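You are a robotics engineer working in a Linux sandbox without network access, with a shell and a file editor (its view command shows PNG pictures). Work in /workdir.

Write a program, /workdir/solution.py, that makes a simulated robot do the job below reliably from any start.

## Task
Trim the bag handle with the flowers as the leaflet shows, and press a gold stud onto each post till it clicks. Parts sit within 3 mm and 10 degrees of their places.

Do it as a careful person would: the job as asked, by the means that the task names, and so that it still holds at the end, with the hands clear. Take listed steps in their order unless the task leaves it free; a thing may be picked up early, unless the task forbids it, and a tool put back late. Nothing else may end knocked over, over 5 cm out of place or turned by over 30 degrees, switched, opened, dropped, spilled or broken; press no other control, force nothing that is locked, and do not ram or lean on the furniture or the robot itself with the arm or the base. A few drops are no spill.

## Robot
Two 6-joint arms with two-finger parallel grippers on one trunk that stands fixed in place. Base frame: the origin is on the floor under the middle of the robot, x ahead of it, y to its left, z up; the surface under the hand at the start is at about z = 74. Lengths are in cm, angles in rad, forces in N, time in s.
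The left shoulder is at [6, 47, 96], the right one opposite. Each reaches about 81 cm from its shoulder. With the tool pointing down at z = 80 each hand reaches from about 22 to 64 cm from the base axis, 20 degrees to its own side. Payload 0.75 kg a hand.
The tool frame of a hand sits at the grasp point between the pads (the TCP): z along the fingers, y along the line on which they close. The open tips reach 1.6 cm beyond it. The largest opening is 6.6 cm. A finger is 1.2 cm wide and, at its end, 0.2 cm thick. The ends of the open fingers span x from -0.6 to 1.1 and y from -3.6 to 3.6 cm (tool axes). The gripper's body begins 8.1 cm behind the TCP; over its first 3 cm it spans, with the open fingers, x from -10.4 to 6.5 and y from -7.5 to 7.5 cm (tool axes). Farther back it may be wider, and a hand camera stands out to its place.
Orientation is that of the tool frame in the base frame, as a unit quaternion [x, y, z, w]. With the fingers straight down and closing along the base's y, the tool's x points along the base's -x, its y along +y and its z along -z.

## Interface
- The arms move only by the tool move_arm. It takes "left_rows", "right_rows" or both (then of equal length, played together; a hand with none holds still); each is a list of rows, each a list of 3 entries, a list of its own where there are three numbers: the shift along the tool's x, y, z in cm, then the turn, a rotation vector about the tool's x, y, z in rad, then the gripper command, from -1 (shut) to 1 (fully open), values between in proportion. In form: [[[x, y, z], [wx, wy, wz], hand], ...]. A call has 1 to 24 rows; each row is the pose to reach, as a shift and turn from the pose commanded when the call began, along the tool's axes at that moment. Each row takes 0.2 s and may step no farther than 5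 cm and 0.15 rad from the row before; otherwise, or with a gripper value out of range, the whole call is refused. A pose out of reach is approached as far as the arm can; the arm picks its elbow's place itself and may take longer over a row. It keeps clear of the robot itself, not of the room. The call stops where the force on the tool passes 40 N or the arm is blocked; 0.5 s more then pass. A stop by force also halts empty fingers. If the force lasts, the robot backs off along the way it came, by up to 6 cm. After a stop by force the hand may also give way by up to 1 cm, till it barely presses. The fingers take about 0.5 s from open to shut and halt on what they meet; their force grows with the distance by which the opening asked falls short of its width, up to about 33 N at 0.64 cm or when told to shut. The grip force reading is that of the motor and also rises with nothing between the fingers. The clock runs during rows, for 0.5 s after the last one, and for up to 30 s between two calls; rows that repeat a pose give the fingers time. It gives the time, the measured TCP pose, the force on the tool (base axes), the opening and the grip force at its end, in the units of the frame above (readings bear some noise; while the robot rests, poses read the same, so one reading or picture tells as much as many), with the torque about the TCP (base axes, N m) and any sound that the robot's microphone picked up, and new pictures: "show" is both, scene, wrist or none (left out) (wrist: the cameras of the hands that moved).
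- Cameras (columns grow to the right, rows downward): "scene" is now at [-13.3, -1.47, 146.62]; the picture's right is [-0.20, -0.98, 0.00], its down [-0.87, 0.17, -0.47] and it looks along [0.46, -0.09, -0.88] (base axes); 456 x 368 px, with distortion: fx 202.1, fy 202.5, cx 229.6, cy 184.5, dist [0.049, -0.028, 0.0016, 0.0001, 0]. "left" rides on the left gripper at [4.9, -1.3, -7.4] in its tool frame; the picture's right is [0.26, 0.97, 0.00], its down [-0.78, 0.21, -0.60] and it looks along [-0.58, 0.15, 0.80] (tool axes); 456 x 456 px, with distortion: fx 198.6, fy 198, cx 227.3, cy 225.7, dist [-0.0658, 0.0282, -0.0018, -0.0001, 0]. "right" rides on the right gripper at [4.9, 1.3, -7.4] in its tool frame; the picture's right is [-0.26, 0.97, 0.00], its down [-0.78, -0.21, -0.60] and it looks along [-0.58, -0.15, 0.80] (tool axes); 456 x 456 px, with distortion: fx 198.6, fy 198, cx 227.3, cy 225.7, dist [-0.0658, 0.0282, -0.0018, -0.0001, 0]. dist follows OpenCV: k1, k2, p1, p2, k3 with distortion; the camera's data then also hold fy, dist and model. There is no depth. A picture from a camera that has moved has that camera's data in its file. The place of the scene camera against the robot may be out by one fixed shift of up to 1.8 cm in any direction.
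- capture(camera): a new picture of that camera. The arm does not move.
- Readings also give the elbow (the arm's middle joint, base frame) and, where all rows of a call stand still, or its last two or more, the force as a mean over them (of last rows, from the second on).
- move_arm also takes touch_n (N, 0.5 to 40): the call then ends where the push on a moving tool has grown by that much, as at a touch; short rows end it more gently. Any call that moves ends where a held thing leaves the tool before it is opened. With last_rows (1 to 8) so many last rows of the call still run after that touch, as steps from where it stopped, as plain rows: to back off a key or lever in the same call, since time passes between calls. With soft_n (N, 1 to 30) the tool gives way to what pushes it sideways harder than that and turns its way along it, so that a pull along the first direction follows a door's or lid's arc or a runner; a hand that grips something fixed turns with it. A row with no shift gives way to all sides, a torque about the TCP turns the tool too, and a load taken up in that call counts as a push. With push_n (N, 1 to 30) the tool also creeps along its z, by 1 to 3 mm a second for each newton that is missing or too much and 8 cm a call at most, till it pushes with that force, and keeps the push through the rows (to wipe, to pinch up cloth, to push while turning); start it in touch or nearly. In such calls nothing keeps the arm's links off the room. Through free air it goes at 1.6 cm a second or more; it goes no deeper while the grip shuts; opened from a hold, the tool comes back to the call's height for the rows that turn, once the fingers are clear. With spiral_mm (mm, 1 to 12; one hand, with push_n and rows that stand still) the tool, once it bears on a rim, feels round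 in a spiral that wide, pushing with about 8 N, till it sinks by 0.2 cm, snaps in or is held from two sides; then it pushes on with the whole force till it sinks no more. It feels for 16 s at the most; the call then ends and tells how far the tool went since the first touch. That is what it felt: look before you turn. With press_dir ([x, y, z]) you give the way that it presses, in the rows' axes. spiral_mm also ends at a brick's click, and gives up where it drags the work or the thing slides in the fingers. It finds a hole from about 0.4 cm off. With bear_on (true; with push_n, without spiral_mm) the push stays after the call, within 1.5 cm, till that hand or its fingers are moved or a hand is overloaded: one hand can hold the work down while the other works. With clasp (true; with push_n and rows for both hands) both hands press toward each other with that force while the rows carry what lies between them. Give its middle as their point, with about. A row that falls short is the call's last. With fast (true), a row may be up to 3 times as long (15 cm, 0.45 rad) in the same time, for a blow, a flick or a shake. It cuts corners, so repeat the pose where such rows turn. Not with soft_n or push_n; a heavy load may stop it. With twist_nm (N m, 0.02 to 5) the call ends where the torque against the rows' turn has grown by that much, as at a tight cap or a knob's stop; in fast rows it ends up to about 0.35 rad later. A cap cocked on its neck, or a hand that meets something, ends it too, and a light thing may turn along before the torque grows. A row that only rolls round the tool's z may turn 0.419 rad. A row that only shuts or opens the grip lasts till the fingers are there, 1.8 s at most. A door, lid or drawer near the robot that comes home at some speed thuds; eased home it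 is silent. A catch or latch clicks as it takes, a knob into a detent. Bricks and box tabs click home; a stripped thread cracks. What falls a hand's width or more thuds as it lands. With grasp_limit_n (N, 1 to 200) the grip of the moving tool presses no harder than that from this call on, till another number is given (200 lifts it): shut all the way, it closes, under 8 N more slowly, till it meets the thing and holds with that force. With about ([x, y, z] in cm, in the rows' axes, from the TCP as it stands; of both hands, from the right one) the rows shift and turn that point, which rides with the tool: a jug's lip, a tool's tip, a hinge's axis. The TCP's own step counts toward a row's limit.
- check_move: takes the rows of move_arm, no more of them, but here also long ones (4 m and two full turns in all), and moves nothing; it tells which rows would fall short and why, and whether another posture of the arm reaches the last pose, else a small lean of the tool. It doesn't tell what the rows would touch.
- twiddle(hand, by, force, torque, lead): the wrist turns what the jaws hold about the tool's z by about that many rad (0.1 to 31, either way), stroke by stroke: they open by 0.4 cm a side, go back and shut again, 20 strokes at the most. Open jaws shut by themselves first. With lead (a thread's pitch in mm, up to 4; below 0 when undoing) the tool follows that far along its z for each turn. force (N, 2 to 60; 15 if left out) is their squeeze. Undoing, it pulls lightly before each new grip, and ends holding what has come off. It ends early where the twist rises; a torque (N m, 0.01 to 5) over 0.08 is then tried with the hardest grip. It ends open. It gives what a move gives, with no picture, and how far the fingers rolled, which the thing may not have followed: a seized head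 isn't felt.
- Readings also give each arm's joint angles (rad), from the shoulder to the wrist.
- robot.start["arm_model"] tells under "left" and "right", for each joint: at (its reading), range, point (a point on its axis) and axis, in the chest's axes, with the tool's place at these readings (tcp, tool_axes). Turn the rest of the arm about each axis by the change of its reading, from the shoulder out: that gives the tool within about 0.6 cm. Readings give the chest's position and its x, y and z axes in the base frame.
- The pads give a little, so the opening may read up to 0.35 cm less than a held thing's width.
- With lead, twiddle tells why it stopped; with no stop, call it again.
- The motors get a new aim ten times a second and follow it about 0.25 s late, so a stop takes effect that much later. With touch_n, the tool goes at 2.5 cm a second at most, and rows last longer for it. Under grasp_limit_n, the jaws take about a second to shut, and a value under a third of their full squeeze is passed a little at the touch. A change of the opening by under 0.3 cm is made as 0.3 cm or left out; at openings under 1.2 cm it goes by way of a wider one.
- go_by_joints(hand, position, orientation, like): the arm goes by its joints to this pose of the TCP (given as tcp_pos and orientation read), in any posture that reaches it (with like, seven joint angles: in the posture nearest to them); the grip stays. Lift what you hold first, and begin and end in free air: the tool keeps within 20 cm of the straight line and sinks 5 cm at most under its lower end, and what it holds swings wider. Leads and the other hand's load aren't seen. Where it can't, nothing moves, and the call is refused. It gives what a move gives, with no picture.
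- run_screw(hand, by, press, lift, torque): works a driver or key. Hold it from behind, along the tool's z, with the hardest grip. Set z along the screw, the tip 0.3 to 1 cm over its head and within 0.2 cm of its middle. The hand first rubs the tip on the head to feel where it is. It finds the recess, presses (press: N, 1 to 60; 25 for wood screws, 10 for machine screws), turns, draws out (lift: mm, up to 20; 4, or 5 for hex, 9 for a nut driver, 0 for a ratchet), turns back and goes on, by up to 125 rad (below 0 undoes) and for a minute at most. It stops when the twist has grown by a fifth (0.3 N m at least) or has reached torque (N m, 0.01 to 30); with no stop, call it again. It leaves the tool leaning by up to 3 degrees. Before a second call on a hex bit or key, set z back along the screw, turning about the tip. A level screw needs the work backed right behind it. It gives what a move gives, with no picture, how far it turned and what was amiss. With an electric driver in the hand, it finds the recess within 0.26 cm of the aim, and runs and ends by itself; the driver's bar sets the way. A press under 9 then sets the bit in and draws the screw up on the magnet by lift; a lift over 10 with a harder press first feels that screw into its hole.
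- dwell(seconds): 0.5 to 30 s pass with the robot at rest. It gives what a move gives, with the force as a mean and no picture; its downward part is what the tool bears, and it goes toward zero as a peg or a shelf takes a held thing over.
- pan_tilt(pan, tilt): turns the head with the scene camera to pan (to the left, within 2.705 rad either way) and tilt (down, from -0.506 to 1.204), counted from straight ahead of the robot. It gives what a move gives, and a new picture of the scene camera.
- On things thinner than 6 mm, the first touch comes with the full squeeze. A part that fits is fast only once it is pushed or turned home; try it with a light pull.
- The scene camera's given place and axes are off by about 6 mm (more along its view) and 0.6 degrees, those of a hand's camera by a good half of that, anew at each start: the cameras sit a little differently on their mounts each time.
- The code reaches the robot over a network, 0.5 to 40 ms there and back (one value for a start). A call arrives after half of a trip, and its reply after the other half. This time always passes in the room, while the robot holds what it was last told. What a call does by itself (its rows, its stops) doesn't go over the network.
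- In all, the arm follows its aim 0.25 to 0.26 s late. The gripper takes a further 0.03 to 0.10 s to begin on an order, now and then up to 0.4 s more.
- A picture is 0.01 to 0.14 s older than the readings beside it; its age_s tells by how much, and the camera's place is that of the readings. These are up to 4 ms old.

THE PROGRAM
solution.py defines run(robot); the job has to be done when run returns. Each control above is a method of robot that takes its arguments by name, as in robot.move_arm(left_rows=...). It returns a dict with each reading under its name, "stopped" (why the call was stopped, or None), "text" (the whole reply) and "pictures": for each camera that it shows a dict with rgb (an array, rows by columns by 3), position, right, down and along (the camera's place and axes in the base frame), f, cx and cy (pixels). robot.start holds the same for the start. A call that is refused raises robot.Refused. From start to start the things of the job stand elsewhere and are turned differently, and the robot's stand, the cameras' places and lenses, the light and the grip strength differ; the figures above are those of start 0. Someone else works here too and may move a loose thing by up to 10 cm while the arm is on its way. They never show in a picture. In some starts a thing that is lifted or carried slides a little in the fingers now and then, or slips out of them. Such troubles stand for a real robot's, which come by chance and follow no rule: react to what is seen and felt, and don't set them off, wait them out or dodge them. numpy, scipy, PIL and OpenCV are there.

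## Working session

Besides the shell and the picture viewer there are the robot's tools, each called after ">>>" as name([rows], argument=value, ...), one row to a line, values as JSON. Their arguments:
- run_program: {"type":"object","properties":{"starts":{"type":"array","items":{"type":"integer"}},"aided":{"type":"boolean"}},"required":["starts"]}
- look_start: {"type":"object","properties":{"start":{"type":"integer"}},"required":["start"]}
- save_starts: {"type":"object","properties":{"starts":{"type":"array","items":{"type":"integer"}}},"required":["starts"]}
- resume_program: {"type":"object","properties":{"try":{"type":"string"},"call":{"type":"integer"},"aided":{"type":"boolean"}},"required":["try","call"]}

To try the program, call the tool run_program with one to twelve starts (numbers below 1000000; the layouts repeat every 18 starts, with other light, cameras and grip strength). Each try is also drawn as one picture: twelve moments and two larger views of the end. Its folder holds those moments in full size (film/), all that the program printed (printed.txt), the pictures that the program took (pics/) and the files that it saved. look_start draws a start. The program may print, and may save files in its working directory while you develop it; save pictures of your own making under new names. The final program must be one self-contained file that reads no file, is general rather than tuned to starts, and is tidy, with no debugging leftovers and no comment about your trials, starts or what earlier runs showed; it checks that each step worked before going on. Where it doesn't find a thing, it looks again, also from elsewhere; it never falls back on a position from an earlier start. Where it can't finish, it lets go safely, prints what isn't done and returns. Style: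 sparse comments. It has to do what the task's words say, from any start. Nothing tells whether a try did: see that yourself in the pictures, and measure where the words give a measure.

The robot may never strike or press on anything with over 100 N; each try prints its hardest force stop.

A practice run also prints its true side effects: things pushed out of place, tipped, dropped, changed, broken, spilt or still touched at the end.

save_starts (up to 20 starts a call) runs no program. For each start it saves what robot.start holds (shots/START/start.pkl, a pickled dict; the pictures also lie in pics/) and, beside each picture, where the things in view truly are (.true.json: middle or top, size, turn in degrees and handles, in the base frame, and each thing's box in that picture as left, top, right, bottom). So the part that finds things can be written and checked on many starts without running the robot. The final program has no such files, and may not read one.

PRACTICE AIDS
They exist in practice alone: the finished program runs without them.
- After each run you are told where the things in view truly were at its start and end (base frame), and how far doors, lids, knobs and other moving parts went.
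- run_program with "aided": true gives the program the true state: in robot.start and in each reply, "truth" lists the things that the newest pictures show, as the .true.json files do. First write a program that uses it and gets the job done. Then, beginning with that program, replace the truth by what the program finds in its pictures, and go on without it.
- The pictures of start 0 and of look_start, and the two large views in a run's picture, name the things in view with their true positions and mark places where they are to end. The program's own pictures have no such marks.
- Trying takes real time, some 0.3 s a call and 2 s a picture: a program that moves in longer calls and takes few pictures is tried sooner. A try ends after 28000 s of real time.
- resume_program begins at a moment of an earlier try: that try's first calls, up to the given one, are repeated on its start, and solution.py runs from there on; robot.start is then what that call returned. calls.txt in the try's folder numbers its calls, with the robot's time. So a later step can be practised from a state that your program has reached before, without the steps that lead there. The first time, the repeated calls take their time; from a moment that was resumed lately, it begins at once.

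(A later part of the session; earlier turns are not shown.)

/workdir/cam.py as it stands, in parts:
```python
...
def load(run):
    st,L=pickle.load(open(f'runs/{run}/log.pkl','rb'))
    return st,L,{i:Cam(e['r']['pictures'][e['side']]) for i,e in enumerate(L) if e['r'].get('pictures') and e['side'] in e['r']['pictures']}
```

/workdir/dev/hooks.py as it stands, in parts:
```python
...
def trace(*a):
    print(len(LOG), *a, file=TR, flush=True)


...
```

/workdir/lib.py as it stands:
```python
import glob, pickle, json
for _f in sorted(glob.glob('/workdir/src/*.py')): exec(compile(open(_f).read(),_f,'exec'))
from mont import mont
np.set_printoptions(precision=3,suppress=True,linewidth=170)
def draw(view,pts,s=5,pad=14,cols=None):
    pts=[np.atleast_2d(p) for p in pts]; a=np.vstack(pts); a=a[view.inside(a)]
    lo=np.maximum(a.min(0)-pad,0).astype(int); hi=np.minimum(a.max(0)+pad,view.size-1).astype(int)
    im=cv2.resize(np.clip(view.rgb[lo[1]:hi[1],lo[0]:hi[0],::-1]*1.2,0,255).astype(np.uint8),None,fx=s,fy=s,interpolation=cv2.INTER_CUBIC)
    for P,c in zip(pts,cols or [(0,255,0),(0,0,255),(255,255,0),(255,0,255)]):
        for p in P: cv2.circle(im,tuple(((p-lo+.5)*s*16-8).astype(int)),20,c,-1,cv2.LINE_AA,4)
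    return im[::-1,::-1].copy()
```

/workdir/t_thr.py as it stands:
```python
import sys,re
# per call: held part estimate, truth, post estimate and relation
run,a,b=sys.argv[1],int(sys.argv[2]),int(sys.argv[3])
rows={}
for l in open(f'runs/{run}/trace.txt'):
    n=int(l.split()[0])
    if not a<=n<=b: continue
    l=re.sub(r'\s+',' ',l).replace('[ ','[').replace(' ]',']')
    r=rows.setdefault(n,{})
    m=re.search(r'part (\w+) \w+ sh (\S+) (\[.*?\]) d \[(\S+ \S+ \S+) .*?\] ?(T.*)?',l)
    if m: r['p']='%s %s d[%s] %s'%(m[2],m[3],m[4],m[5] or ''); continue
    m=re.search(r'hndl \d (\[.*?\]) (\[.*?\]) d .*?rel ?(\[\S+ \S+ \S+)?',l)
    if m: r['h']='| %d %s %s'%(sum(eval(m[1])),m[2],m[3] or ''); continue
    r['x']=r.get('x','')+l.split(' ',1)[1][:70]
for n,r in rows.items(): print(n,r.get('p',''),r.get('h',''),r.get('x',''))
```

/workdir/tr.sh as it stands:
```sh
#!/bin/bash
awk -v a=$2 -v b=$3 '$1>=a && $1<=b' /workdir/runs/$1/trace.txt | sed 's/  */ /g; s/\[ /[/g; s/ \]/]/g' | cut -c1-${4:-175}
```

```bash
cd /workdir && python3 t_thr.py 026_start18 312 348; echo; python3 t_thr.py 026_start29 340 377
```

```text
312 0.92 [41.67 1.63 74.04] d[0.06 -0.02 0.12] T(41.7 1.9 74.0 y91 t0)   
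313 0.92 [41.67 1.58 74.07] d[-0. -0.05 0.03] T(41.7 1.9 74.0 y91 t0)   
314 0.94 [41.67 1.59 74.09] d[-0. 0. 0.02] T(41.7 1.9 74.0 y91 t0)   
316 0.58 [41.68 1.54 78.02] d[-0.05 -0.01 -0.03] T(41.7 1.8 77.9 y91 t0)   opening 1.36 THREAD 3 
317 0.31 [54.48 -3.65 79.16] d[0.03 0. -0.01] T(54.5 -3.4 78.9 y88 t3)  | 594 [54.63 -3.76 75.54] [-0.28 -0.24 3.6 
318 0.52 [54.54 -3.89 77.78] d[-0.06 0.03 0.04] T(54.6 -3.7 77.5 y88 t3)  | 454 [54.65 -3.8 75.58] [-0.01 -0.17 2.2 
319 0.46 [54.94 -3.72 77.8] d[0.02 -0.02 -0.02] T(55.0 -3.5 77.5 y88 t3)  | 495 [54.67 -3.81 75.56] [-0.21 0.22 2.24 
320 0.62 [54.66 -3.8 77.36] d[0.02 -0. 0.03] T(54.7 -3.6 77.1 y88 t2)  | 448 [54.69 -3.85 75.55] [-0.13 -0.08 1.81 
321 0.52 [54.8 -3.65 77.04] d[-0.02 -0. -0.02] T(54.8 -3.4 76.8 y88 t3)  | 392 [54.7 -3.81 75.57] [-0.23 0.05 1.47 
322 0.44 [54.94 -3.7 77.11] d[-0.05 -0.01 0.1] T(55.0 -3.5 76.8 y88 t2)  | 412 [54.71 -3.81 75.58] [-0.19 0.19 1.53 
323 0.48 [54.82 -3.84 78.29] d[-0.06 -0.04 0.06] T(54.9 -3.6 77.8 y88 t3)  | 524 [54.64 -3.76 75.58] [-0.07 0.12 2.71 
324 0.48 [54.9 -3.75 77.73] d[0.02 -0.01 -0.01] T(55.0 -3.5 77.3 y88 t3)  | 484 [54.69 -3.76 75.58] [-0.12 0.16 2.15 
325 0.56 [54.7 -3.82 77.59] d[-0.04 -0.01 -0.01] T(54.9 -3.6 77.2 y88 t3)  | 452 [54.68 -3.78 75.57] [-0.05 -0.03 2.02 
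326 0.54 [54.88 -3.6 77.15] d[0.03 -0. 0.02] T(55.0 -3.3 76.7 y88 t3)  | 435 [54.71 -3.76 75.56] [-0.25 0.13 1.58 
327 0.56 [55.03 -3.53 77.02] d[0.06 -0.03 -0.04] T(55.1 -3.3 76.6 y86 t8)  | 420 [54.63 -3.81 75.56] [-0.37 0.35 1.45 
328 0.52 [54.73 -3.96 77.78] d[-0.03 0.02 -0.01] T(54.8 -3.7 77.3 y87 t9)  | 447 [54.61 -3.78 75.67] [0.07 0.07 2.12 
329 0.56 [54.74 -3.78 77.58] d[-0. 0. 0.] T(54.8 -3.5 77.1 y87 t9)  | 441 [54.6 -3.82 75.57] [-0.13 0.08 2.02 
330 0.54 [54.87 -3.68 77.03] d[-0. 0.03 0.01] T(54.9 -3.4 76.6 y87 t9)  | 425 [54.68 -3.76 75.56] [-0.16 0.15 1.47 
331 0.50 [55.03 -3.43 76.98] d[0.02 -0.03 -0.02] T(55.1 -3.1 76.5 y87 t10)  | 432 [54.6 -3.79 75.55] [-0.45 0.38 1.41 
332 0.65 [54.33 -3.71 77.92] d[0.01 0.01 0.] T(54.4 -3.4 77.4 y87 t11)  | 466 [54.55 -3.8 75.57] [-0.19 -0.27 2.35 
333 0.67 [54.37 -3.83 77.33] d[0.01 -0.03 -0.02] T(54.4 -3.5 76.9 y86 t11)  | 402 [54.57 -3.87 75.56] [-0.12 -0.23 1.76 
334 0.65 [54.67 -3.75 76.92] d[0.02 0.04 0.03] T(54.7 -3.5 76.5 y87 t11)  | 396 [54.63 -3.82 75.57] [-0.13 0.01 1.35 
335 0.67 [54.66 -3.58 77.02] d[-0.01 0.01 -0.02] T(54.7 -3.3 76.6 y86 t11)  | 414 [54.59 -3.77 75.57] [-0.26 0.03 1.44 
336 0.50 [54.56 -3.9 78.07] d[-0. 0. 0.03] T(54.6 -3.6 77.6 y86 t11)  | 489 [54.61 -3.71 75.58] [0.07 -0.09 2.5 
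337 0.67 [54.52 -3.85 77.29] d[0.02 -0.02 -0.04] T(54.6 -3.6 76.9 y86 t11)  | 428 [54.62 -3.8 75.54] [-0.03 -0.13 1.74 
338 0.56 [54.68 -3.94 77.47] d[-0.01 0.02 0.02] T(54.7 -3.7 77.0 y86 t11)  | 450 [54.59 -3.77 75.57] [0.08 0.07 1.91 
339 0.48 [54.66 -3.93 77.53] d[-0.03 -0.01 -0.01] T(54.7 -3.6 77.1 y86 t10)  | 433 [54.62 -3.75 75.6] [0.08 0.01 1.93 
340 0.56 [54.8 -3.78 77.14] d[-0.02 -0.01 0.] T(54.8 -3.5 76.7 y86 t10)  | 433 [54.6 -3.78 75.56] [-0.08 0.18 1.58 
341 0.62 [54.76 -3.78 76.99] d[0.01 0. -0.] T(54.8 -3.5 76.6 y86 t9)  | 400 [54.69 -3.86 75.56] [-0.15 0.04 1.43 
342 0.50 [54.68 -3.8 78.07] d[-0.01 0.01 0.03] T(54.8 -3.5 77.6 y86 t10)  | 498 [54.63 -3.78 75.57] [-0.1 -0. 2.49 
343 0.60 [54.87 -3.54 77.86] d[0. -0.01 0.01] T(54.9 -3.3 77.4 y86 t10)  | 481 [54.66 -3.78 75.55] [-0.36 0.15 2.3 
344 0.54 [54.74 -3.57 77.47] d[0.03 -0.02 -0.04] T(54.8 -3.3 77.1 y86 t10)  | 443 [54.61 -3.81 75.51] [-0.34 0.07 1.95 
345 0.60 [54.61 -3.66 77.41] d[-0.04 -0.02 -0.] T(54.7 -3.4 77.0 y86 t10)  | 429 [54.62 -3.85 75.55] [-0.28 -0.06 1.85 
346 0.62 [54.74 -3.54 77.01] d[0.01 0. 0.03] T(54.8 -3.2 76.6 y86 t9)  | 420 [54.7 -3.84 75.53] [-0.38 -0.01 1.46 
347 0.60 [54.89 -3.42 77.] d[-0.01 -0.01 -0.01] T(54.9 -3.1 76.5 y86 t10)  | 414 [54.67 -3.87 75.56] [-0.53 0.17 1.43 SNAG a gold stud missed its post RECOVER 
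348   LAY_DOWN 

340 0.85 [41.21 9.78 73.88] d[0.01 -0.05 0.02] T(41.2 9.5 74.0 y94 t0)   
341 0.96 [41.16 9.76 73.93] d[-0.05 -0.02 0.05] T(41.2 9.5 74.0 y94 t0)   
343 0.65 [41. 9.82 77.95] d[-0.05 -0.04 0.11] T(41.1 9.5 77.9 y94 t1)   opening 1.36 THREAD 2 
344 0.50 [59.22 12.45 78.69] d[-0.03 0.03 0.03] T(59.4 12.1 78.6 y76 t2)  | 570 [59.71 12.36 75.24] [-0.2 -0.53 3.43 
345 0.54 [59.76 12.35 77.82] d[-0.03 -0. -0.02] T(59.9 12.0 77.8 y76 t2)  | 511 [59.72 12.35 75.23] [-0.1 0.02 2.58 
346 0.60 [59.59 12.41 76.81] d[0.03 -0.01 0.03] T(59.7 12.1 76.7 y76 t3)  | 392 [59.75 12.3 75.25] [-0.15 -0.19 1.56 
347 0.50 [59.71 12.26 77.13] d[-0.05 -0.03 0.01] T(59.9 12.0 77.1 y76 t2)  | 448 [59.72 12.32 75.24] [-0.01 -0.02 1.9 
348 0.46 [59.92 12.19 76.83] d[-0. 0.03 0.03] T(60.1 11.9 76.8 y75 t2)  | 401 [59.75 12.33 75.25] [0.07 0.17 1.59 
349 0.50 [59.98 12.22 76.84] d[0. 0.02 0.] T(60.1 11.9 76.8 y76 t2)  | 430 [59.72 12.4 75.27] [0.1 0.26 1.57 
350 0.50 [59.73 12.35 77.72] d[0. 0.03 -0.04] T(59.9 12.0 77.7 y75 t2)  | 499 [59.69 12.43 75.26] [-0.02 0.03 2.47 
351 0.50 [59.89 12.36 77.54] d[0.02 -0.01 0.02] T(60.0 12.0 77.5 y76 t2)  | 502 [59.69 12.41 75.27] [-0.05 0.19 2.28 
352 0.44 [59.76 12.42 77.37] d[-0.01 -0.01 -0.] T(59.9 12.1 77.3 y76 t2)  | 491 [59.68 12.41 75.25] [-0.09 0.07 2.12 
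353 0.40 [59.73 12.42 77.36] d[-0.02 0. 0.01] T(59.9 12.1 77.3 y76 t2)  | 470 [59.67 12.42 75.26] [-0.08 0.04 2.1 
354 0.42 [59.74 12.41 77.33] d[0.02 0.01 -0.01] T(59.9 12.1 77.3 y76 t2)  | 474 [59.68 12.41 75.25] [-0.08 0.04 2.08 
355 0.44 [59.93 12.22 76.84] d[0. -0.04 0.02] T(60.1 11.9 76.8 y76 t2)  | 417 [59.74 12.37 75.25] [0.08 0.19 1.59 
356 0.42 [60.08 12.26 76.82] d[-0. 0.01 -0.02] T(60.2 12.0 76.8 y76 t2)  | 433 [59.74 12.37 75.23] [0.04 0.34 1.6 
357 0.44 [59.71 12.48 77.32] d[-0. 0.02 0.01] T(59.9 12.1 77.2 y76 t3)  | 471 [59.68 12.42 75.26] [-0.13 0.02 2.05 
358 0.50 [59.83 12.4 77.09] d[0.01 -0.01 0.] T(60.0 12.1 77.0 y76 t2)  | 434 [59.71 12.39 75.25] [-0.08 0.11 1.83 
359 0.52 [60.02 12.3 76.82] d[0.01 -0. -0.03] T(60.2 12.0 76.8 y76 t2)  | 444 [59.71 12.4 75.23] [0.03 0.31 1.59 
360 0.38 [60.18 12.67 76.25] d[-0. -0.02 -0.03] T(60.3 12.4 76.2 y76 t2)  | 355 [59.56 12.4 75.23] [-0.33 0.6 1.01 
361 0.42 [59.4 12.5 77.69] d[0.01 0.05 0.01] T(59.5 12.2 77.6 y76 t3)  | 524 [59.51 12.44 75.23] [-0.15 -0.12 2.46 
362 0.46 [59.38 12.34 77.37] d[-0.02 -0.06 0.05] T(59.6 12.0 77.3 y76 t2)  | 463 [59.5 12.39 75.28] [-0.02 -0.12 2.1 
363 0.46 [59.38 12.36 77.42] d[-0.02 -0. -0.01] T(59.5 12.1 77.3 y76 t2)  | 501 [59.52 12.39 75.24] [-0.05 -0.15 2.18 
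364 0.52 [59.39 12.35 77.26] d[-0. -0. -0.03] T(59.5 12.1 77.2 y76 t3)  | 466 [59.51 12.37 75.24] [-0.04 -0.13 2.02 
365 0.58 [59.71 12.19 76.81] d[0.05 0.03 0.01] T(59.8 11.9 76.8 y76 t2)  | 453 [59.53 12.38 75.25] [0.12 0.18 1.56 
366 0.54 [59.69 12.26 76.8] d[-0.02 -0.03 -0.01] T(59.8 12.0 76.7 y76 t2)  | 457 [59.51 12.39 75.25] [0.07 0.19 1.55 
367 0.42 [59.48 12.24 77.68] d[-0.01 0.01 -0.01] T(59.6 11.9 77.6 y76 t3)  | 534 [59.49 12.4 75.23] [0.08 -0. 2.45 
368 0.44 [59.63 12.19 77.35] d[0.02 -0.02 0.03] T(59.8 11.9 77.3 y76 t3)  | 496 [59.53 12.4 75.25] [0.13 0.1 2.1 
369 0.58 [59.45 12.33 76.99] d[0.04 0.02 -0.02] T(59.6 12.0 76.9 y76 t3)  | 440 [59.52 12.38 75.25] [-0.01 -0.08 1.73 
370 0.48 [59.54 12.21 77.21] d[-0.04 -0.04 0.01] T(59.7 11.9 77.1 y76 t3)  | 480 [59.5 12.38 75.27] [0.09 0.04 1.95 
371 0.62 [59.72 12.17 76.79] d[0.03 0.06 -0.01] T(59.8 11.9 76.7 y76 t2)  | 426 [59.54 12.37 75.26] [0.14 0.19 1.54 
372 0.54 [59.77 12.13 76.79] d[0. 0.01 0.] T(59.9 11.8 76.7 y76 t3)  | 444 [59.55 12.38 75.26] [0.18 0.24 1.54 
373 0.44 [59.49 12.49 77.65] d[-0.02 -0.04 0.01] T(59.6 12.2 77.6 y76 t3)  | 512 [59.5 12.4 75.27] [-0.18 -0.01 2.38 
374 0.52 [59.57 12.5 77.15] d[-0.02 -0.02 -0.] T(59.7 12.2 77.1 y76 t3)  | 454 [59.5 12.39 75.22] [-0.18 0.06 1.92 
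375 0.54 [59.75 12.44 76.81] d[-0.01 0.03 0.] T(59.9 12.1 76.8 y76 t2)  | 481 [59.49 12.4 75.25] [-0.1 0.25 1.55 
376 0.54 [59.73 12.49 76.82] d[0.02 0. 0.01] T(59.8 12.2 76.8 y76 t3)  | 473 [59.5 12.4 75.26] [-0.16 0.22 1.56 SNAG a gold stud missed its post RECOVER 
377   LAY_DOWN 
```

```bash
cd /workdir && grep -l spiral_mm src*/*.py dev/* 2>/dev/null; ./tr.sh 026_start33 76 84 | grep -v hndl; echo; ./tr.sh 026_start33 135 141 | grep -v hndl; echo; ./tr.sh 026_start22 92 100 | grep -v hndl; echo;  python3 t_thr.py 026_start22 428 436; echo; ./tr.sh 026_start22 460 467 | grep -v hndl; echo; ./tr.sh 026_start31 198 209 | grep -v hndl; echo; ./tr.sh 026_start35 243 249 | grep -v hndl
```

```text
dev/exp1.py
76 part LARGE purple sh 0.70 [54.54 -3.59 75.37] d [-0.01 0.07 -0.06 -0.66 -0.24 0.22] T(54.4 -3.7 75.4 y-90 t0)
76 is_on_post True 0.4
76 MOUNT the large yellow flower 4
76 TAKE the large yellow flower 4
76 choose right tilt 0.56 strain 0.73 [54.71 -8.96 75.52]
78 part LARGE yellow sh 0.78 [35.4 12.5 74.82] d [0.44 0.68 -0.58 -1.18 -3.95 -4.95] T(35.4 12.3 75.4 y-69 t0)
78 SNAG the large yellow flower has moved
78 RECOVER
78 TAKE the large yellow flower 4
78 SEARCH the large yellow flower
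80 fallen [35. 11.2 74.5] LARGE 0.71 t1 y-4 z75.1 | LARGE_OVER 0.70 t7 y-6 z75.2 | T(35.4 12.3 75.4 y-69 t0)
83 fallen [35.2 12.8 75.14] LARGE 0.79 t3 y-2 z75.2 | LARGE_OVER 0.61 t4 y-3 z75.6 | T(35.4 12.3 75.4 y-69 t0)
83 found LARGE [35.07 12.85 75.19] y-2
83 choose right tilt 0.50 strain 0.52 [54.71 -8.96 75.52]

135 part SMALL white sh 0.98 [54.54 12.9 76.04] d [0.04 0.13 0.02 0.41 -0.71 -0.38] T(54.6 13.1 75.7 y-17 t1)
135 is_on_post True 0.2
135 MOUNT the small yellow flower 1
135 TAKE the small yellow flower 1
135 choose left tilt 0.62 strain 0.69 [54.24 7.27 75.89]
136 part SMALL yellow sh 0.85 [41.48 -27.18 75.36] d [0.38 -0.27 -0.04 -2.08 0.35 -6.25] T(40.5 -25.9 75.4 y-29 t0)
136 SNAG the small yellow flower has moved
136 RECOVER
136 TAKE the small yellow flower 1
136 SEARCH the small yellow flower
139 fallen [40.6 -25.8 74.5] SMALL 0.84 t3 y-21 z74.7 | SMALL_OVER 0.80 t12 y-22 z74.7 | T(40.5 -25.9 75.4 y-29 t0)
140 fallen [40.2 -25.6 74.74] SMALL 0.82 t4 y-22 z75.0 | SMALL_OVER 0.59 t9 y-23 z75.1 | T(40.5 -25.9 75.4 y-29 t0)
140 found SMALL [40.21 -25.89 75.] y-22
140 choose right tilt -0.15 strain 0.09 relay [29.6 -7.2 74.]

92 fallen [53.6 -0.4 73.45] LARGE 0.71 t2 y-25 z73.7 | LARGE_OVER 0.48 t2 y34 z74.1 | T(53.1 0.1 74.0 y-22 t0)
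92 found LARGE [53.12 -0.14 73.73] y-25
92 choose right tilt 0.56 strain 1.04 [59.36 -7.67 75.51]
95 part LARGE white sh 0.93 [53.42 0.68 73.8] d [-0.13 -0.17 0.08 -2.57 -1.19 -0.3] T(53.1 0.1 74.0 y-22 t0)
95 choose right tilt 0.50 strain 1.03 [59.36 -7.67 75.51]
96 part LARGE white sh 0.73 [53.43 0.25 73.91] d [0.15 -0.4 0.1 -0.16 0.02 -0.3] T(53.1 0.1 74.0 y-22 t0)
97 part LARGE white sh 0.58 [53.22 0.32 73.99] d [-0.22 -0. 0.09 0.14 0.26 0.49] T(53.1 0.1 74.0 y-22 t0)
98 part LARGE white sh 0.60 [53.25 0.38 73.96] d [0.01 0.07 -0.03 0.56 -0.43 -0.38] T(53.1 0.1 74.0 y-22 t0)
99 SNAG something is in the way
99 RECOVER
100 IS_PUT_RIGHT 1

428 0.83 [34.49 -14.55 73.89] d[-0.03 0.04 0.05] T(34.4 -14.6 74.0 y-158 t0)   
430 0.62 [34.39 -14.71 77.91] d[0.06 -0.01 0.01] T(34.3 -14.8 78.0 y-158 t1)   opening 1.38 THREAD 2 
431 0.44 [59.25 -7.99 78.97] d[-0.04 -0.03 0.05] T(59.4 -8.1 78.8 y147 t3)  | 579 [59.48 -7.91 75.48] [0.16 -0.14 3.49 
432 0.48 [59.45 -8.01 77.85] d[0. -0.02 0.04] T(59.6 -8.1 77.7 y146 t2)  | 439 [59.43 -7.92 75.47] [0.15 0.08 2.37 
433 0.48 [59.34 -8.01 77.22] d[-0.04 -0.02 0.01] T(59.5 -8.1 77.1 y146 t2)  | 419 [59.41 -7.86 75.47] [0.19 -0.02 1.76 
434 0.56 [59.24 -7.89 77.18] d[0.01 -0.01 0.06] T(59.4 -8.0 77.0 y146 t2)  | 386 [59.44 -7.86 75.47] [0.06 -0.14 1.71 
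435   SNAG something is in the way RECOVER 
436   THREAD 2 

463 !! move_arm None ['heard: snap']
463 MOUNT a gold stud 3
463 TAKE a gold stud 3
463 choose right tilt 0.40 strain 0.56 [59.49 -13.52 76.24]
465 part STUD gold sh 0.98 [45.31 -16.4 73.96] d [0.11 0.2 0.01 -0. -0. 0.] T(45.0 -16.4 74.0 y78 t0)
465 choose right tilt 0.40 strain 0.56 [59.49 -13.52 76.24]
466 part STUD gold sh 0.00 [45.31 -16.4 73.96] d [0. 0. -0. 0. -0. 0.] T(37.7 -17.5 74.0 y72 t0)
466 SNAG a gold stud is lost from sight
466 RECOVER
467 TAKE a gold stud 3
467 SEARCH a gold stud

198 part LARGE white sh 0.86 [49.19 12.79 75.34] d [-0.01 -0.02 -0.05 0.27 -0.24 4.63] T(49.4 12.0 75.4 y-30 t0)
198 is_on_post True -0.2
198 part SMALL red sh 0.96 [49.36 12.74 75.45] d [0.04 0.17 -0.23 -0.34 -0.44 1.14] T(49.4 11.9 75.7 y-90 t0)
198 is_on_post True 0.0
198 IS_PUT_RIGHT 1
199 part LARGE blue sh 0.82 [49.16 18.27 75.26] d [0.01 -0.02 -0.05 0.47 -0.07 5.74] T(49.4 17.6 75.4 y-150 t0)
199 is_on_post True -0.2
199 part SMALL yellow sh 0.98 [49.31 18.23 75.54] d [0.06 0.13 -0.07 -0.46 -0.06 0.06] T(49.5 17.6 75.7 y53 t1)
199 is_on_post True -0.8
199 IS_PUT_RIGHT 0
200 part LARGE pink sh 0.88 [49.16 23.75 75.19] d [0.02 0.04 -0.13 -0.05 -0.28 3.37] T(49.4 23.2 75.4 y-30 t0)
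200 is_on_post True -0.3
200 part SMALL white sh 0.97 [49.22 23.81 75.57] d [-0.04 0.09 -0.04 0.26 0.79 0.26] T(49.5 23.2 75.7 y-19 t0)
200 is_on_post True -0.4
200 MOUNT a gold stud 0
200 TAKE a gold stud 0
200 choose left tilt -0.30 strain 0.29 [49.13 23.77 76.12]
201 part STUD gold sh 0.85 [31.91 51.1 73.95] d [-0.09 0.1 -0.05 -0. 0. -0.] T(32.3 51.7 74.0 y-179 t0)
201 choose left tilt -0.30 strain 0.29 [49.13 23.77 76.12]
202 part STUD gold sh 0.00 [31.91 51.1 73.95] d [-0. -0. -0. 0. 0. 0.] 
202 SNAG a gold stud is lost from sight
202 RECOVER
203 TAKE a gold stud 0
203 SEARCH a gold stud
204 fallen [36. 46.6 74.5] STUD 0.88 t0 y0 z73.9 | STUD_LYING 0.75 t0 y157 z73.9 | STUD_OVER 0.85 t0 y0 z73.7 | T(37.3 47.0 74.0 y177 t0)
205 fallen [38.2 46.4 73.91] STUD 0.89 t0 y0 z74.2 | STUD_LYING 0.89 t0 y134 z74.2 | STUD_OVER 0.80 t0 y0 z73.9 | T(37.3 47.0 74.0 y177 t0)
208 fallen [37.2 47.4 74.24] STUD 0.86 t0 y0 z74.2 | STUD_LYING 0.79 t0 y68 z74.1 | STUD_OVER 0.81 t0 y0 z74.0 | T(37.3 47.0 74.0 y177 t0)
208 found STUD [37.2 47.81 74.2] y0
208 choose left tilt -0.15 strain 0.27 [49.13 23.77 76.12]

244 part STUD gold sh 0.77 [47.84 27.94 73.66] d [-0.16 0.34 -0.34 -0. -0. -0.] T(47.5 28.5 74.0 y-129 t0)
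244 choose left tilt 0.10 strain 0.58 [49.46 12.24 76.3]
245 part STUD gold sh 0.81 [47.87 28.15 73.72] d [0.03 0.21 0.07 -0. -0. 0.] T(47.5 28.5 74.0 y-129 t0)
246 part STUD gold sh 0.71 [47.84 28.28 73.83] d [-0.03 0.13 0.11 0. -0. 0.] T(47.5 28.5 74.0 y-129 t0)
247 part STUD gold sh 0.56 [47.84 28.38 73.98] d [-0. 0.09 0.15 0. -0. 0.] T(47.5 28.5 74.0 y-129 t0)
248 SNAG something is in the way
248 RECOVER
249 IS_PUT_RIGHT 4
```

```bash
cd /workdir && ls dev; grep -n -B12 -A12 spiral_mm dev/exp1.py | head -70; grep -l -i spiral runs/*/calls.txt runs/*/printed.txt 2>/dev/null; grep -h -i -A3 spiral runs/*/printed.txt | cut -c1-400 | head -30
```

```text
drops.py
exp1.py
exp2.py
exp3.py
exp4.py
grips.py
hooks.py
probe.py
slips.py
spiral.py
55-                grip = inv(L.pose) @ f.place
56-                print(len(LOG), h, 'handle', handle[:3, 3], np.degrees(rotvec(handle[:3, :3])), [p.hits for p in hf.pieces], 'grip', untwist(hold @ grip) * [1, 1, 1, 57, 57, 57], '%.2f' % f.share)
57-                print('    rel', untwist(inv(handle @ post_pose(index)) @ f.place) * [1, 1, 1, 57, 57, 57], nearest(robot, name, f.place[:3, 3]), nearest(robot, 'bag handle', f.place[:3, 3]))
58-            for h in [1.0, .3]:
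59-                r = L.move(raised(handle @ seat @ inv(grip), h), shift=.4, show='wrist')
60-                v = L.view()
61-                hf = fit_handle(v, handle, [1, 1, 1, .04, .04, .04], [8, 5, 3, 2, 2])
62-                handle = hf.place
63-                f = fit_part(v, kind, colour, L.pose @ grip, [.2, .1, .2, .03, .05, .05 if kind != 'stud' else 1e-4], (8, 6, 4, 3, 2, 2), spin=spin)
64-                print(len(LOG), h, '    rel', untwist(inv(handle @ post_pose(index)) @ f.place) * [1, 1, 1, 57, 57, 57], nearest(robot, name, f.place[:3, 3]), r['left_wrist_force'], r['stopped'])
65-            if kind == 'stud':
66-                down = inv(L.forward(L.angles + L.lead)[0])[:3, :3] @ -UP
67:                r = L.send([L.angles + L.lead] * 3, push_n=25, spiral_mm=5, press_dir=down.tolist(), show='wrist')
68-                print(r['text'][:1200], nearest(robot, name, f.place[:3, 3]))
69-            L.fingers(L.opening + 1.0, show='wrist')
70-            L.move(raised(L.pose, 4), show='wrist')
71-            print('end', nearest(robot, name, f.place[:3, 3]))
72-            L.move(raised(L.pose, 4), grip=1.0)
73-    finally:
74-        dump(robot)
```

```bash
cd /workdir && cat > t_stat.py <<'E'
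import glob,re,sys
for run in sys.argv[1:]:
    rows=[l for l in open('runs/%s/trace.txt'%run)]
    out=[];kind=None;cur=None
    for l in rows:
        w=l.split()
        if w[1]=='MOUNT': kind='S' if 'stud' in l else 'l' if 'large' in l else 's'
        if w[1]=='choose': arm=w[2][0]+w[4]
        if w[1]=='THREAD': cur=[kind,int(w[0]),w[2],arm]
        elif cur and (w[1] in('is_on_post','SNAG')):
            n=int(w[0])-cur[1]
            if cur[0]=='S' or n>12: out.append('%s%s:%s:%d%s'%(cur[0],cur[2],cur[3],n,'X' if w[1]=='SNAG' else ''))
            cur=None
    print(run[1:],' '.join(out))
E
python3 t_stat.py $(cd runs; ls -d 025* 026*)
```

```text
25_start1 l2:r0.62:28 S0:l0.30:8 S1:l0.40:11 S2:r0.30:8 S3:r0.20:10 S4:r-0.45:9
25_start10 S0:l0.50:25 S1:l0.62:29 S2:r0.68:9 S3:r0.56:15 S4:r0.40:18
25_start3 S0:l0.10:7 S1:l0.20:8 S2:l0.40:7 S3:l0.50:11 S4:l0.68:10
25_start7 s0:l0.10:14 S0:l-0.45:8 S1:l0.20:7 S2:l0.40:8 S3:r0.30:10 S4:r-0.30:9
25_start8 S0:l-0.15:11 S1:l-0.45:29 S2:l0.40:9 S3:l0.56:7 S4:r0.20:32X S4:r0.20:38
25_start9 S0:l0.30:15 S1:l0.40:11 S2:l0.50:8 S3:r0.80:33X S3:l0.68:8 S4:r0.68:26
26_start18 S0:l0.30:8 S1:l0.30:8 S2:l0.50:16 S3:r0.40:31X S3:r0.40:17 S4:r0.20:9
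26_start22 S0:l0.62:9 S1:l0.80:9 S2:r0.40:5X S2:r0.40:14 S3:r0.30:11 S4:r0.20:39X S4:r0.40:8
26_start29 l2:l0.30:16 s3:l0.56:17 s4:l0.80:17 S0:l0.20:11 S1:l0.30:27 S2:l0.40:33X S2:l0.40:29 S3:l0.50:9 S4:l0.74:24
26_start30 l3:r0.62:13
26_start31 S0:l-0.15:8 S1:l-0.00:7 S2:l0.10:7 S3:l0.30:11 S4:r0.50:28
26_start32 S0:l0.30:12 S1:l0.50:14 S2:l0.68:33 S3:r0.62:22X S3:r0.62:35 S4:r0.40:28X S4:r0.40:31
26_start33 S0:l0.20:11 S1:l0.30:28 S2:l0.50:38X S2:l0.62:10 S3:r0.40:10 S4:r0.30:23
26_start34 S0:l-0.45:12 S1:l0.30:14 S2:l0.40:41 S3:r0.30:13 S4:r0.10:36X S4:r0.20:8
26_start35 S0:l-0.15:8 S1:l0.10:9 S2:l0.20:7 S3:l0.56:9 S4:r0.30:8
```

```bash
cd /workdir && cat dev/spiral.py; ls -la --time-style=full-iso dev/; ls runs | tr '\n' ' '; head -3 runs/026_start18/calls.txt; grep -l -i "felt\|spiral\|sank\|sink" runs/*/*.txt | head
```

```text
def _run(robot):
    job = Job(robot)
    job.survey()
    part = job.studs[0]
    index = 1
    for _ in range(5):
        try:
            if job.grip is None:
                job.take(part, index)
            if job.grip.seat is not None:
                break
            job.lay_down(part)
        except Snag:
            job.recover(part)
    grip, arm = job.grip, job.grip.arm
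    print(arm.side, np.arcsin(-grip.tool[2, 0]))
    goal = lambda: job.posts[arm][index] @ grip.seat @ grip.tool

    def aim(view, first):
        job.sight_held(view, part, first)
        job.sight_handle(view, arm, index, ACROSS if first else ())
        return goal()

    def state():
        aim(arm.view(), False)
        w = (inv(job.posts[arm][index]) @ part.pose)[:3, 3]
        return w, '%5.2f %5.2f %4.2f %s' % (*w, nearest('press stud', part.pose[:3, 3]).split(' ', 2)[2])
    rng = np.random.default_rng(1)
    for n in range(14):
        r, a = (0.08, 0.15, 0.22, 0.3)[n % 4], rng.uniform(0, 6.3)
        off = np.array([r * np.cos(a), r * np.sin(a), 0])
        job.home_in(arm, goal(), aim, [3, 2.3, 1.9], 0.3)
        g = job.posts[arm][index] @ frame(off) @ grip.seat @ grip.tool
        arm.move(raised(g, 1.7), shift=0.3, free=False)
        arm.move(raised(g, 1.0), shift=0.25, free=False, show='wrist')
        w, s1 = state()
        s2 = ''
        if w[2] > 1.2:
            turn = np.arange(1, 21) * np.pi / 4.5
            radius = np.minimum(0.08 + 0.018 * np.arange(20), 0.32)
            arm.move(*[frame((q * np.cos(t), q * np.sin(t), 1.05)) @ g for q, t in zip(radius, turn)], raised(g, 1.0), free=False, show='wrist')
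            s2 = state()[1]
        print(off[:2], s1, '->', s2)
        arm.move(raised(arm.pose, 2), shift=0.5, free=False)
        if abs(arm.opening - 1.36) > .5:
            break
total 60
drwxr-xr-x  2 agent agent 4096 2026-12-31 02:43:40.161649013 +0000 .
drwxr-xr-x 15 agent agent 4096 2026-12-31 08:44:39.620806085 +0000 ..
-rw-r--r--  1 agent agent 1997 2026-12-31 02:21:45.759723818 +0000 drops.py
-rw-r--r--  1 agent agent 4820 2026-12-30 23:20:31.040293542 +0000 exp1.py
-rw-r--r--  1 agent agent 1299 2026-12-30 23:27:01.727583226 +0000 exp2.py
-rw-r--r--  1 agent agent 5488 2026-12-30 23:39:39.637691710 +0000 exp3.py
-rw-r--r--  1 agent agent  741 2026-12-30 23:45:50.740419900 +0000 exp4.py
-rw-r--r--  1 agent agent 2052 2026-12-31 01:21:29.247794219 +0000 grips.py
-rw-r--r--  1 agent agent 6653 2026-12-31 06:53:24.664117367 +0000 hooks.py
-rw-r--r--  1 agent agent  915 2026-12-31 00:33:45.991729578 +0000 probe.py
-rw-r--r--  1 agent agent  996 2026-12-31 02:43:40.164014449 +0000 slips.py
-rw-r--r--  1 agent agent 1826 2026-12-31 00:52:34.109331991 +0000 spiral.py
002_start8 003_start8 004_start11 004_start4 005_start11 005_start4 006_start8 007_start8 008_start21 008_start40 008_start8 009_start8 010_start8 011_start8 012_start8 013_start10 013_start12 013_start14 013_start16 013_start2 013_start7 014_start14 014_start8 015_start14 015_start2 015_start4 015_start8 016_start8 017_start0 017_start10 018_start0 018_start10 019_start0 019_start2 019_start3 019_start4 019_start7 019_start9 020_start0 020_start3 021_start1 021_start13 021_start2 021_start3 021_start5 021_start9 022_start0 022_start1 022_start10 022_start13 022_start14 022_start6 023_start0 023_start1 023_start10 023_start13 024_start1 024_start2 024_start3 024_start5 024_start6 024_start7 025_start1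 025_start10 025_start3 025_start7 025_start8 025_start9 026_start18 026_start22 026_start29 026_start30 026_start31 026_start32 026_start33 026_start34 026_start35 1 3.7 s move_arm
2 4.5 s go_by_joints
3 7.6 s move_arm
runs/010_start8/printed.txt
runs/017_start0/printed.txt
runs/017_start0/trace.txt
runs/017_start10/printed.txt
runs/017_start10/trace.txt
```

```bash
cd /workdir && grep -i "felt\|spiral\|sank\|sink" runs/010_start8/printed.txt runs/017_start0/printed.txt runs/017_start10/printed.txt | cut -c1-420 | head -24; head -20 runs/017_start0/printed.txt | cut -c1-200; head -20 runs/018_start0/printed.txt| cut -c1-200;  head -20 runs/018_start10/printed.txt| cut -c1-200
```

```text
runs/010_start8/printed.txt:58 (['the right tool went since the first touch: [0.75, 0.34, -1.91]', 'stopped in row 3 (right hand): it sank and bears again, or is held from two sides; the commanded pose is now the measured one'], [-0.2, -0.2, 3.6], [1.21, 0.29, 13.38]) ([75.2, 77.2], [50.3, -8.4], 123.0, 87) ['stopped', 'text', 'time', "right joints allow a turn about the tool's z of", 'the right tool went since the f
runs/017_start0/printed.txt:(0, 0.15) [-0.19  0.07  1.74] T(54.6 7.8 77.2 y170 t1) -> [0.02 0.03 0.81] T(54.6 7.6 76.2 y171 t5) 7s stopped in row 2 (left hand): it sank and bears again, or is held from two sides; the commanded pose is now the measured one ['the left tool went since the first touch: [-0.07, -0.02, -0.34]']
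runs/017_start0/printed.txt:(0.25, 0.25) [0.28 0.2  2.12] T(54.8 7.3 77.5 y172 t2) -> [-0.12 -0.08  0.84] T(54.7 7.7 76.2 y172 t6) 15s stopped in row 2 (left hand): it sank and bears again, or is held from two sides; the commanded pose is now the measured one ['the left tool went since the first touch: [-0.15, 0.44, -0.56]']
runs/017_start0/printed.txt:(-0.25, 0.25) [-0.34  0.19  2.05] T(54.9 7.9 77.4 y172 t6) -> [-0.06 -0.15  0.83] T(54.4 7.5 76.2 y173 t5) 13s stopped in row 2 (left hand): it sank and bears again, or is held from two sides; the commanded pose is now the measured one ['the left tool went since the first touch: [-0.63, -0.29, -0.51]']
runs/017_start10/printed.txt:(0, 0) [-0.   -0.04  1.86] T(59.5 2.6 77.2 y-153 t0) -> [0.22 0.27 0.71] T(59.7 2.4 76.2 y-152 t9) 13s stopped in row 2 (left hand): it sank and bears again, or is held from two sides; the commanded pose is now the measured one ['the left tool went since the first touch: [0.3, -0.26, -0.09]']
runs/017_start10/printed.txt:(0, 0.15) [0.1  0.22 2.09] T(59.8 2.4 77.4 y-152 t2) -> [0.01 0.02 0.9 ] T(59.5 2.6 76.2 y-152 t5) 8s stopped in row 2 (left hand): it sank and bears again, or is held from two sides; the commanded pose is now the measured one ['the left tool went since the first touch: [-0.37, 0.26, -0.54]']
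runs/017_start10/printed.txt:(-0.25, 0) [-0.16  0.14  2.01] T(59.6 2.8 77.3 y-152 t5) -> [-0.01  0.02  0.91] T(59.6 2.6 76.2 y-152 t5) 4s stopped in row 2 (left hand): it sank and bears again, or is held from two sides; the commanded pose is now the measured one ['the left tool went since the first touch: [0.01, -0.21, -0.54]']
runs/017_start10/printed.txt:(0, -0.25) [-0.04 -0.35  1.78] T(59.2 2.7 77.1 y-152 t6) -> [0.05 0.07 0.86] T(59.7 2.5 76.2 y-152 t4) 7s stopped in row 2 (left hand): it sank and bears again, or is held from two sides; the commanded pose is now the measured one ['the left tool went since the first touch: [0.41, -0.11, -0.58]']
runs/017_start10/printed.txt:(0.25, 0.25) [0.17 0.26 2.15] T(59.9 2.4 77.4 y-152 t4) -> [ 0.08 -0.17  1.22] T(59.8 2.4 76.2 y-151 t12) 16s stopped in row 2 (left hand): it sank and bears again, or is held from two sides; the commanded pose is now the measured one ['the left tool went since the first touch: [-0.04, 0.0, -0.54]']
runs/017_start10/printed.txt:(-0.25, 0.25) [-0.31  0.38  1.81] T(59.9 2.9 77.1 y-150 t12) -> [-1.41  1.41  0.1 ] T(61.0 4.1 75.4 y-149 t13) 15s stopped in row 2 (left hand): it sank and bears again, or is held from two sides; the commanded pose is now the measured one ['the left tool went since the first touch: [1.05, 1.26, -1.27]']
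left 0.4004375642701915
(0, 0) [-0.07 -0.07  1.88] T(54.5 7.6 77.3 y165 t2) -> [-0.01  0.04  0.77] T(54.7 7.7 76.2 y166 t0) 18s None ['the left tool went since the first touch: [0.0, 0.21, -0.02]']
(0.15, 0) [0.08 0.07 2.  ] T(54.5 7.6 77.4 y167 t0) -> [0.   0.04 0.81] T(54.6 7.5 76.3 y169 t1) 18s None ['the left tool went since the first touch: [0.01, -0.05, 0.03]']
(0, 0.15) [-0.19  0.07  1.74] T(54.6 7.8 77.2 y170 t1) -> [0.02 0.03 0.81] T(54.6 7.6 76.2 y171 t5) 7s stopped in row 2 (left hand): it sank and bears again, or is held from two sides; the commanded p
(-0.25, 0) [-0.36 -0.05  2.25] T(54.6 7.9 77.5 y170 t5) -> [-0.4   0.23  1.46] T(54.8 7.9 76.8 y170 t1) 18s None ['the left tool went since the first touch: [0.12, -0.03, -0.05]']
(0, -0.25) [-0.   -0.21  2.08] T(54.5 7.4 77.4 y171 t2) -> [-0.16 -0.23  0.78] T(54.3 7.6 76.3 y173 t3) 18s None ['the left tool went since the first touch: [-0.35, 0.26, 0.02]']
(0.25, 0.25) [0.28 0.2  2.12] T(54.8 7.3 77.5 y172 t2) -> [-0.12 -0.08  0.84] T(54.7 7.7 76.2 y172 t6) 15s stopped in row 2 (left hand): it sank and bears again, or is held from two sides; the command
(-0.25, 0.25) [-0.34  0.19  2.05] T(54.9 7.9 77.4 y172 t6) -> [-0.06 -0.15  0.83] T(54.4 7.5 76.2 y173 t5) 13s stopped in row 2 (left hand): it sank and bears again, or is held from two sides; the com
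calls 90 cpu 17
left 0.30236991824274595
[-0.08 -0.01] -0.10  0.24 1.36 76.8 y66 t1) -> -0.00  0.02 0.98 76.4 y66 t3)
[ 0.14 -0.04] -0.01 -0.04 0.97 76.3 y65 t3) -> 
[0.14 0.17]  0.25  0.30 1.38 76.8 y65 t1) ->  0.04  0.05 1.04 76.5 y65 t1)
[ 0.29 -0.09]  0.06 -0.08 1.12 76.5 y65 t1) -> 
[-0.03  0.07]  0.03 -0.02 0.88 76.3 y65 t1) -> 
[-0.13  0.07] -0.12  0.31 1.36 76.8 y65 t1) -> -0.07  0.01 1.18 76.6 y65 t1)
[ 0.11 -0.19]  0.07 -0.06 1.17 76.6 y65 t1) -> 
[-0.25  0.16] -0.21  0.14 1.35 76.8 y65 t1) -> -0.42  0.45 1.37 76.8 y65 t1)
[-0.08 -0.03] -0.04  0.04 1.18 76.6 y64 t1) -> 
[0.15 0.03]  0.12  0.06 1.15 76.6 y64 t1) -> 
[ 0.01 -0.22] -0.04 -0.07 1.00 76.5 y64 t1) -> 
[-0.29 -0.07] -0.46 -0.13 1.34 76.8 y64 t1) -> -0.17 -0.09 1.28 76.7 y64 t0)
[-0.04  0.07] -0.05 -0.05 1.13 76.6 y64 t1) -> 
[ 0.04 -0.15] -0.02 -0.17 1.24 76.7 y64 t1) -> -0.03 -0.15 0.82 76.3 y64 t4)
calls 111 cpu 24
left 0.6218057829403558
[-0.08 -0.01] -0.03  0.04 1.06 76.6 y-97 t1) -> 
[ 0.14 -0.04]  0.00  0.02 0.98 76.4 y-97 t1) -> 
[0.14 0.17] -0.02  0.09 1.08 76.5 y-96 t5) -> 
[ 0.29 -0.09]  0.42 -0.09 1.29 76.7 y-96 t5) ->  0.35 -0.09 1.27 76.8 y-96 t3)
[-0.03  0.07]  0.07  0.06 1.10 76.4 y-95 t3) -> 
[-0.13  0.07] -0.02  0.06 1.11 76.5 y-95 t3) -> 
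[ 0.11 -0.19]  0.15 -0.16 1.40 76.7 y-95 t3) ->  0.01 -0.01 0.86 76.3 y-95 t3)
[-0.25  0.16] -0.21  0.49 1.43 76.8 y-95 t3) -> -0.01  0.03 0.91 76.3 y-95 t3)
[-0.08 -0.03] -0.08 -0.00 1.14 76.5 y-95 t3) -> 
[0.15 0.03] -0.00  0.05 0.98 76.4 y-95 t3) -> 
[ 0.01 -0.22] -0.02 -0.04 1.09 76.5 y-94 t3) -> 
[-0.29 -0.07] -0.04 -0.02 0.90 76.3 y-94 t5) -> 
[-0.04  0.07] -0.02  0.02 1.00 76.3 y-94 t5) -> 
[ 0.04 -0.15]  0.10 -0.22 1.36 76.7 y-94 t5) -> -0.12 -0.01 1.04 76.4 y-94 t5)
calls 111 cpu 24
```

```bash
cd /workdir && cat t_studerr.py; python3 - <<'E'
import pickle
st,L,F=pickle.load(open('/workdir/runs/026_start29/log.pkl','rb'))
for i in (346,347,370):
    print([(t['name'][:9],t['centre']) for t in L[i][2]['truth']])
print([t for t in L[346][2]['truth'] if t['name'] in('bag handle','press stud')][:3])
E
```

```text
from lib import *
import sys
rows=[]
for run in sorted(r.split('/')[-1] for p in sys.argv[1:] for r in glob.glob('runs/'+p+'*')):
    try: st,L,F=pickle.load(open(f'runs/{run}/log.pkl','rb'))
    except Exception: continue
    tr=[l.split() for l in open(f'runs/{run}/trace.txt')]
    for t in tr:
        if t[1]!='THREAD': continue
        n=int(t[0]); P=[f for f in F if f[1]=='part']
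        first=[f for f in P if f[0]==n]; pre=[f for f in P if f[0]==n-2]
        if not first or not pre or first[-1][3][0]!='STUD': continue
        cam=lambda f:(inv(f[2])@f[4]@frame((0,0,.7)))[:3,3]
        E=[];later=[]
        for c in range(n+1,n+5):
            h=[f for f in F if f[0]==c and f[1]=='handle']; p=[f for f in P if f[0]==c]
            if not h or not p or c>len(L): continue
            T=L[c-1][2].get('truth') or []
            hp=h[-1][4]
            s=[x for x in T if x['name']=='press stud' and x['foot_top_z'][0]>77.05]
            l=[x for x in T if x['name']=='large flower' and norm(np.array(x['centre'][:2])-hp[:2,3])<2]
            if not s or not l: continue
            off=np.array(s[0]['centre'])-np.r_[l[0]['centre'][:2],75.35]
            E.append(apply(inv(h[-1][2])@hp,rot(np.pi/2*UP)@off)); later.append(cam(p[-1])); R=inv(h[-1][2])@hp
        if not E: continue
        true=np.mean(E,0); a=true/norm(true); side='left' if 'left_rows' in L[n-1][1] else 'right'
        tool=frame(L[n-1][2][side+'_tcp_pos'],Rotation.from_quat(L[n-1][2][side+'_orientation']).as_matrix())
        y=(inv(first[-1][2])@tool)[:3,1]; y=y-a*(a@y); y/=norm(y); B=np.array([a,y,np.cross(a,y)])
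        rows.append((run,n,side[0],np.arcsin(tool[:3,2]@np.cross(tool[:3,1],UP)),B@(cam(pre[-1])-true),B@(cam(first[-1])-true),B@(np.mean(later,0)-true),norm(true)))
np.set_printoptions(precision=2,suppress=True)
A=np.array([np.r_[r[4],r[5],r[6]] for r in rows]); tl=np.array([r[3] for r in rows]); sd=np.array([r[2]=='l' for r in rows])
print(len(rows),'cols: pre(ray,y,perp) first(...) later(...)')
for nm,m in (('all',tl<9),('left',sd),('right',~sd)):
    print(nm,m.sum(),'med',np.median(A[m],0),'mad',1.48*np.median(abs(A[m]-np.median(A[m],0)),0))
for lo,hi in ((-1,-.55),(-.55,-.25),(-.25,.05),(.05,1)):
    m=(tl>lo)&(tl<=hi)
    if m.any(): print(lo,hi,m.sum(),'med',np.median(A[m],0),'sd',A[m].std(0))
pickle.dump(rows,open('studerr.pkl','wb'))
[('large flo', [59.6, 23.2, 75.8]), ('large flo', [59.6, 17.6, 75.8]), ('large flo', [59.6, 12.0, 75.8]), ('large flo', [59.6, 6.4, 75.8]), ('large flo', [59.6, 0.8, 75.8]), ('small flo', [59.7, 23.2, 76.1]), ('small flo', [59.7, 17.7, 76.1]), ('small flo', [59.7, 12.0, 76.1]), ('small flo', [59.7, 6.4, 76.1]), ('small flo', [59.7, 0.8, 76.1]), ('press stu', [59.6, 17.6, 76.8]), ('press stu', [59.9, 12.0, 77.8]), ('press stu', [50.5, 9.9, 74.7]), ('bag handl', [59.6, 12.1, 75.9]), ('leaflet', [78.2, 9.5, 87.3]), ('large peg', [47.0, 30.8, 75.0])]
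[('large flo', [59.6, 23.2, 75.8]), ('large flo', [59.6, 17.6, 75.8]), ('large flo', [59.6, 12.0, 75.8]), ('large flo', [59.6, 6.4, 75.8]), ('large flo', [59.6, 0.8, 75.8]), ('small flo', [59.7, 23.2, 76.1]), ('small flo', [59.7, 17.7, 76.1]), ('small flo', [59.7, 12.0, 76.1]), ('small flo', [59.7, 6.4, 76.1]), ('small flo', [59.7, 0.8, 76.1]), ('press stu', [59.6, 17.6, 76.8]), ('press stu', [60.1, 11.9, 77.5]), ('press stu', [50.5, 9.9, 74.7]), ('bag handl', [59.6, 12.1, 75.9]), ('leaflet', [78.2, 9.5, 87.3]), ('large peg', [47.0, 30.8, 75.0])]
[('large flo', [59.4, 23.3, 75.8]), ('large flo', [59.4, 17.6, 75.8]), ('large flo', [59.4, 12.1, 75.8]), ('large flo', [59.4, 6.5, 75.8]), ('large flo', [59.4, 0.9, 75.8]), ('small flo', [59.5, 23.2, 76.1]), ('small flo', [59.5, 17.7, 76.1]), ('small flo', [59.5, 12.0, 76.1]), ('small flo', [59.5, 6.4, 76.1]), ('small flo', [59.5, 0.9, 76.1]), ('press stu', [59.5, 17.7, 76.8]), ('press stu', [59.8, 11.9, 77.5]), ('press stu', [50.5, 9.9, 74.7]), ('bag handl', [59.5, 12.1, 75.9]), ('leaflet', [78.2, 9.5, 87.3]), ('large peg', [47.0, 30.8, 75.0])]
[{'name': 'press stud', 'centre': [59.6, 17.6, 76.8], 'size': [1.5, 1.5, 1.4], 'yaw': 152.0, 'tilt': 0, 'foot_top_z': [76.1, 77.6]}, {'name': 'press stud', 'centre': [59.9, 12.0, 77.8], 'size': [1.5, 1.5, 1.4], 'yaw': 76.0, 'tilt': 2, 'foot_top_z': [77.1, 78.6]}, {'name': 'press stud', 'centre': [50.5, 9.9, 74.7], 'size': [1.5, 1.5, 1.4], 'yaw': 139.0, 'tilt': 0, 'foot_top_z': [74.0, 75.4]}]
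```

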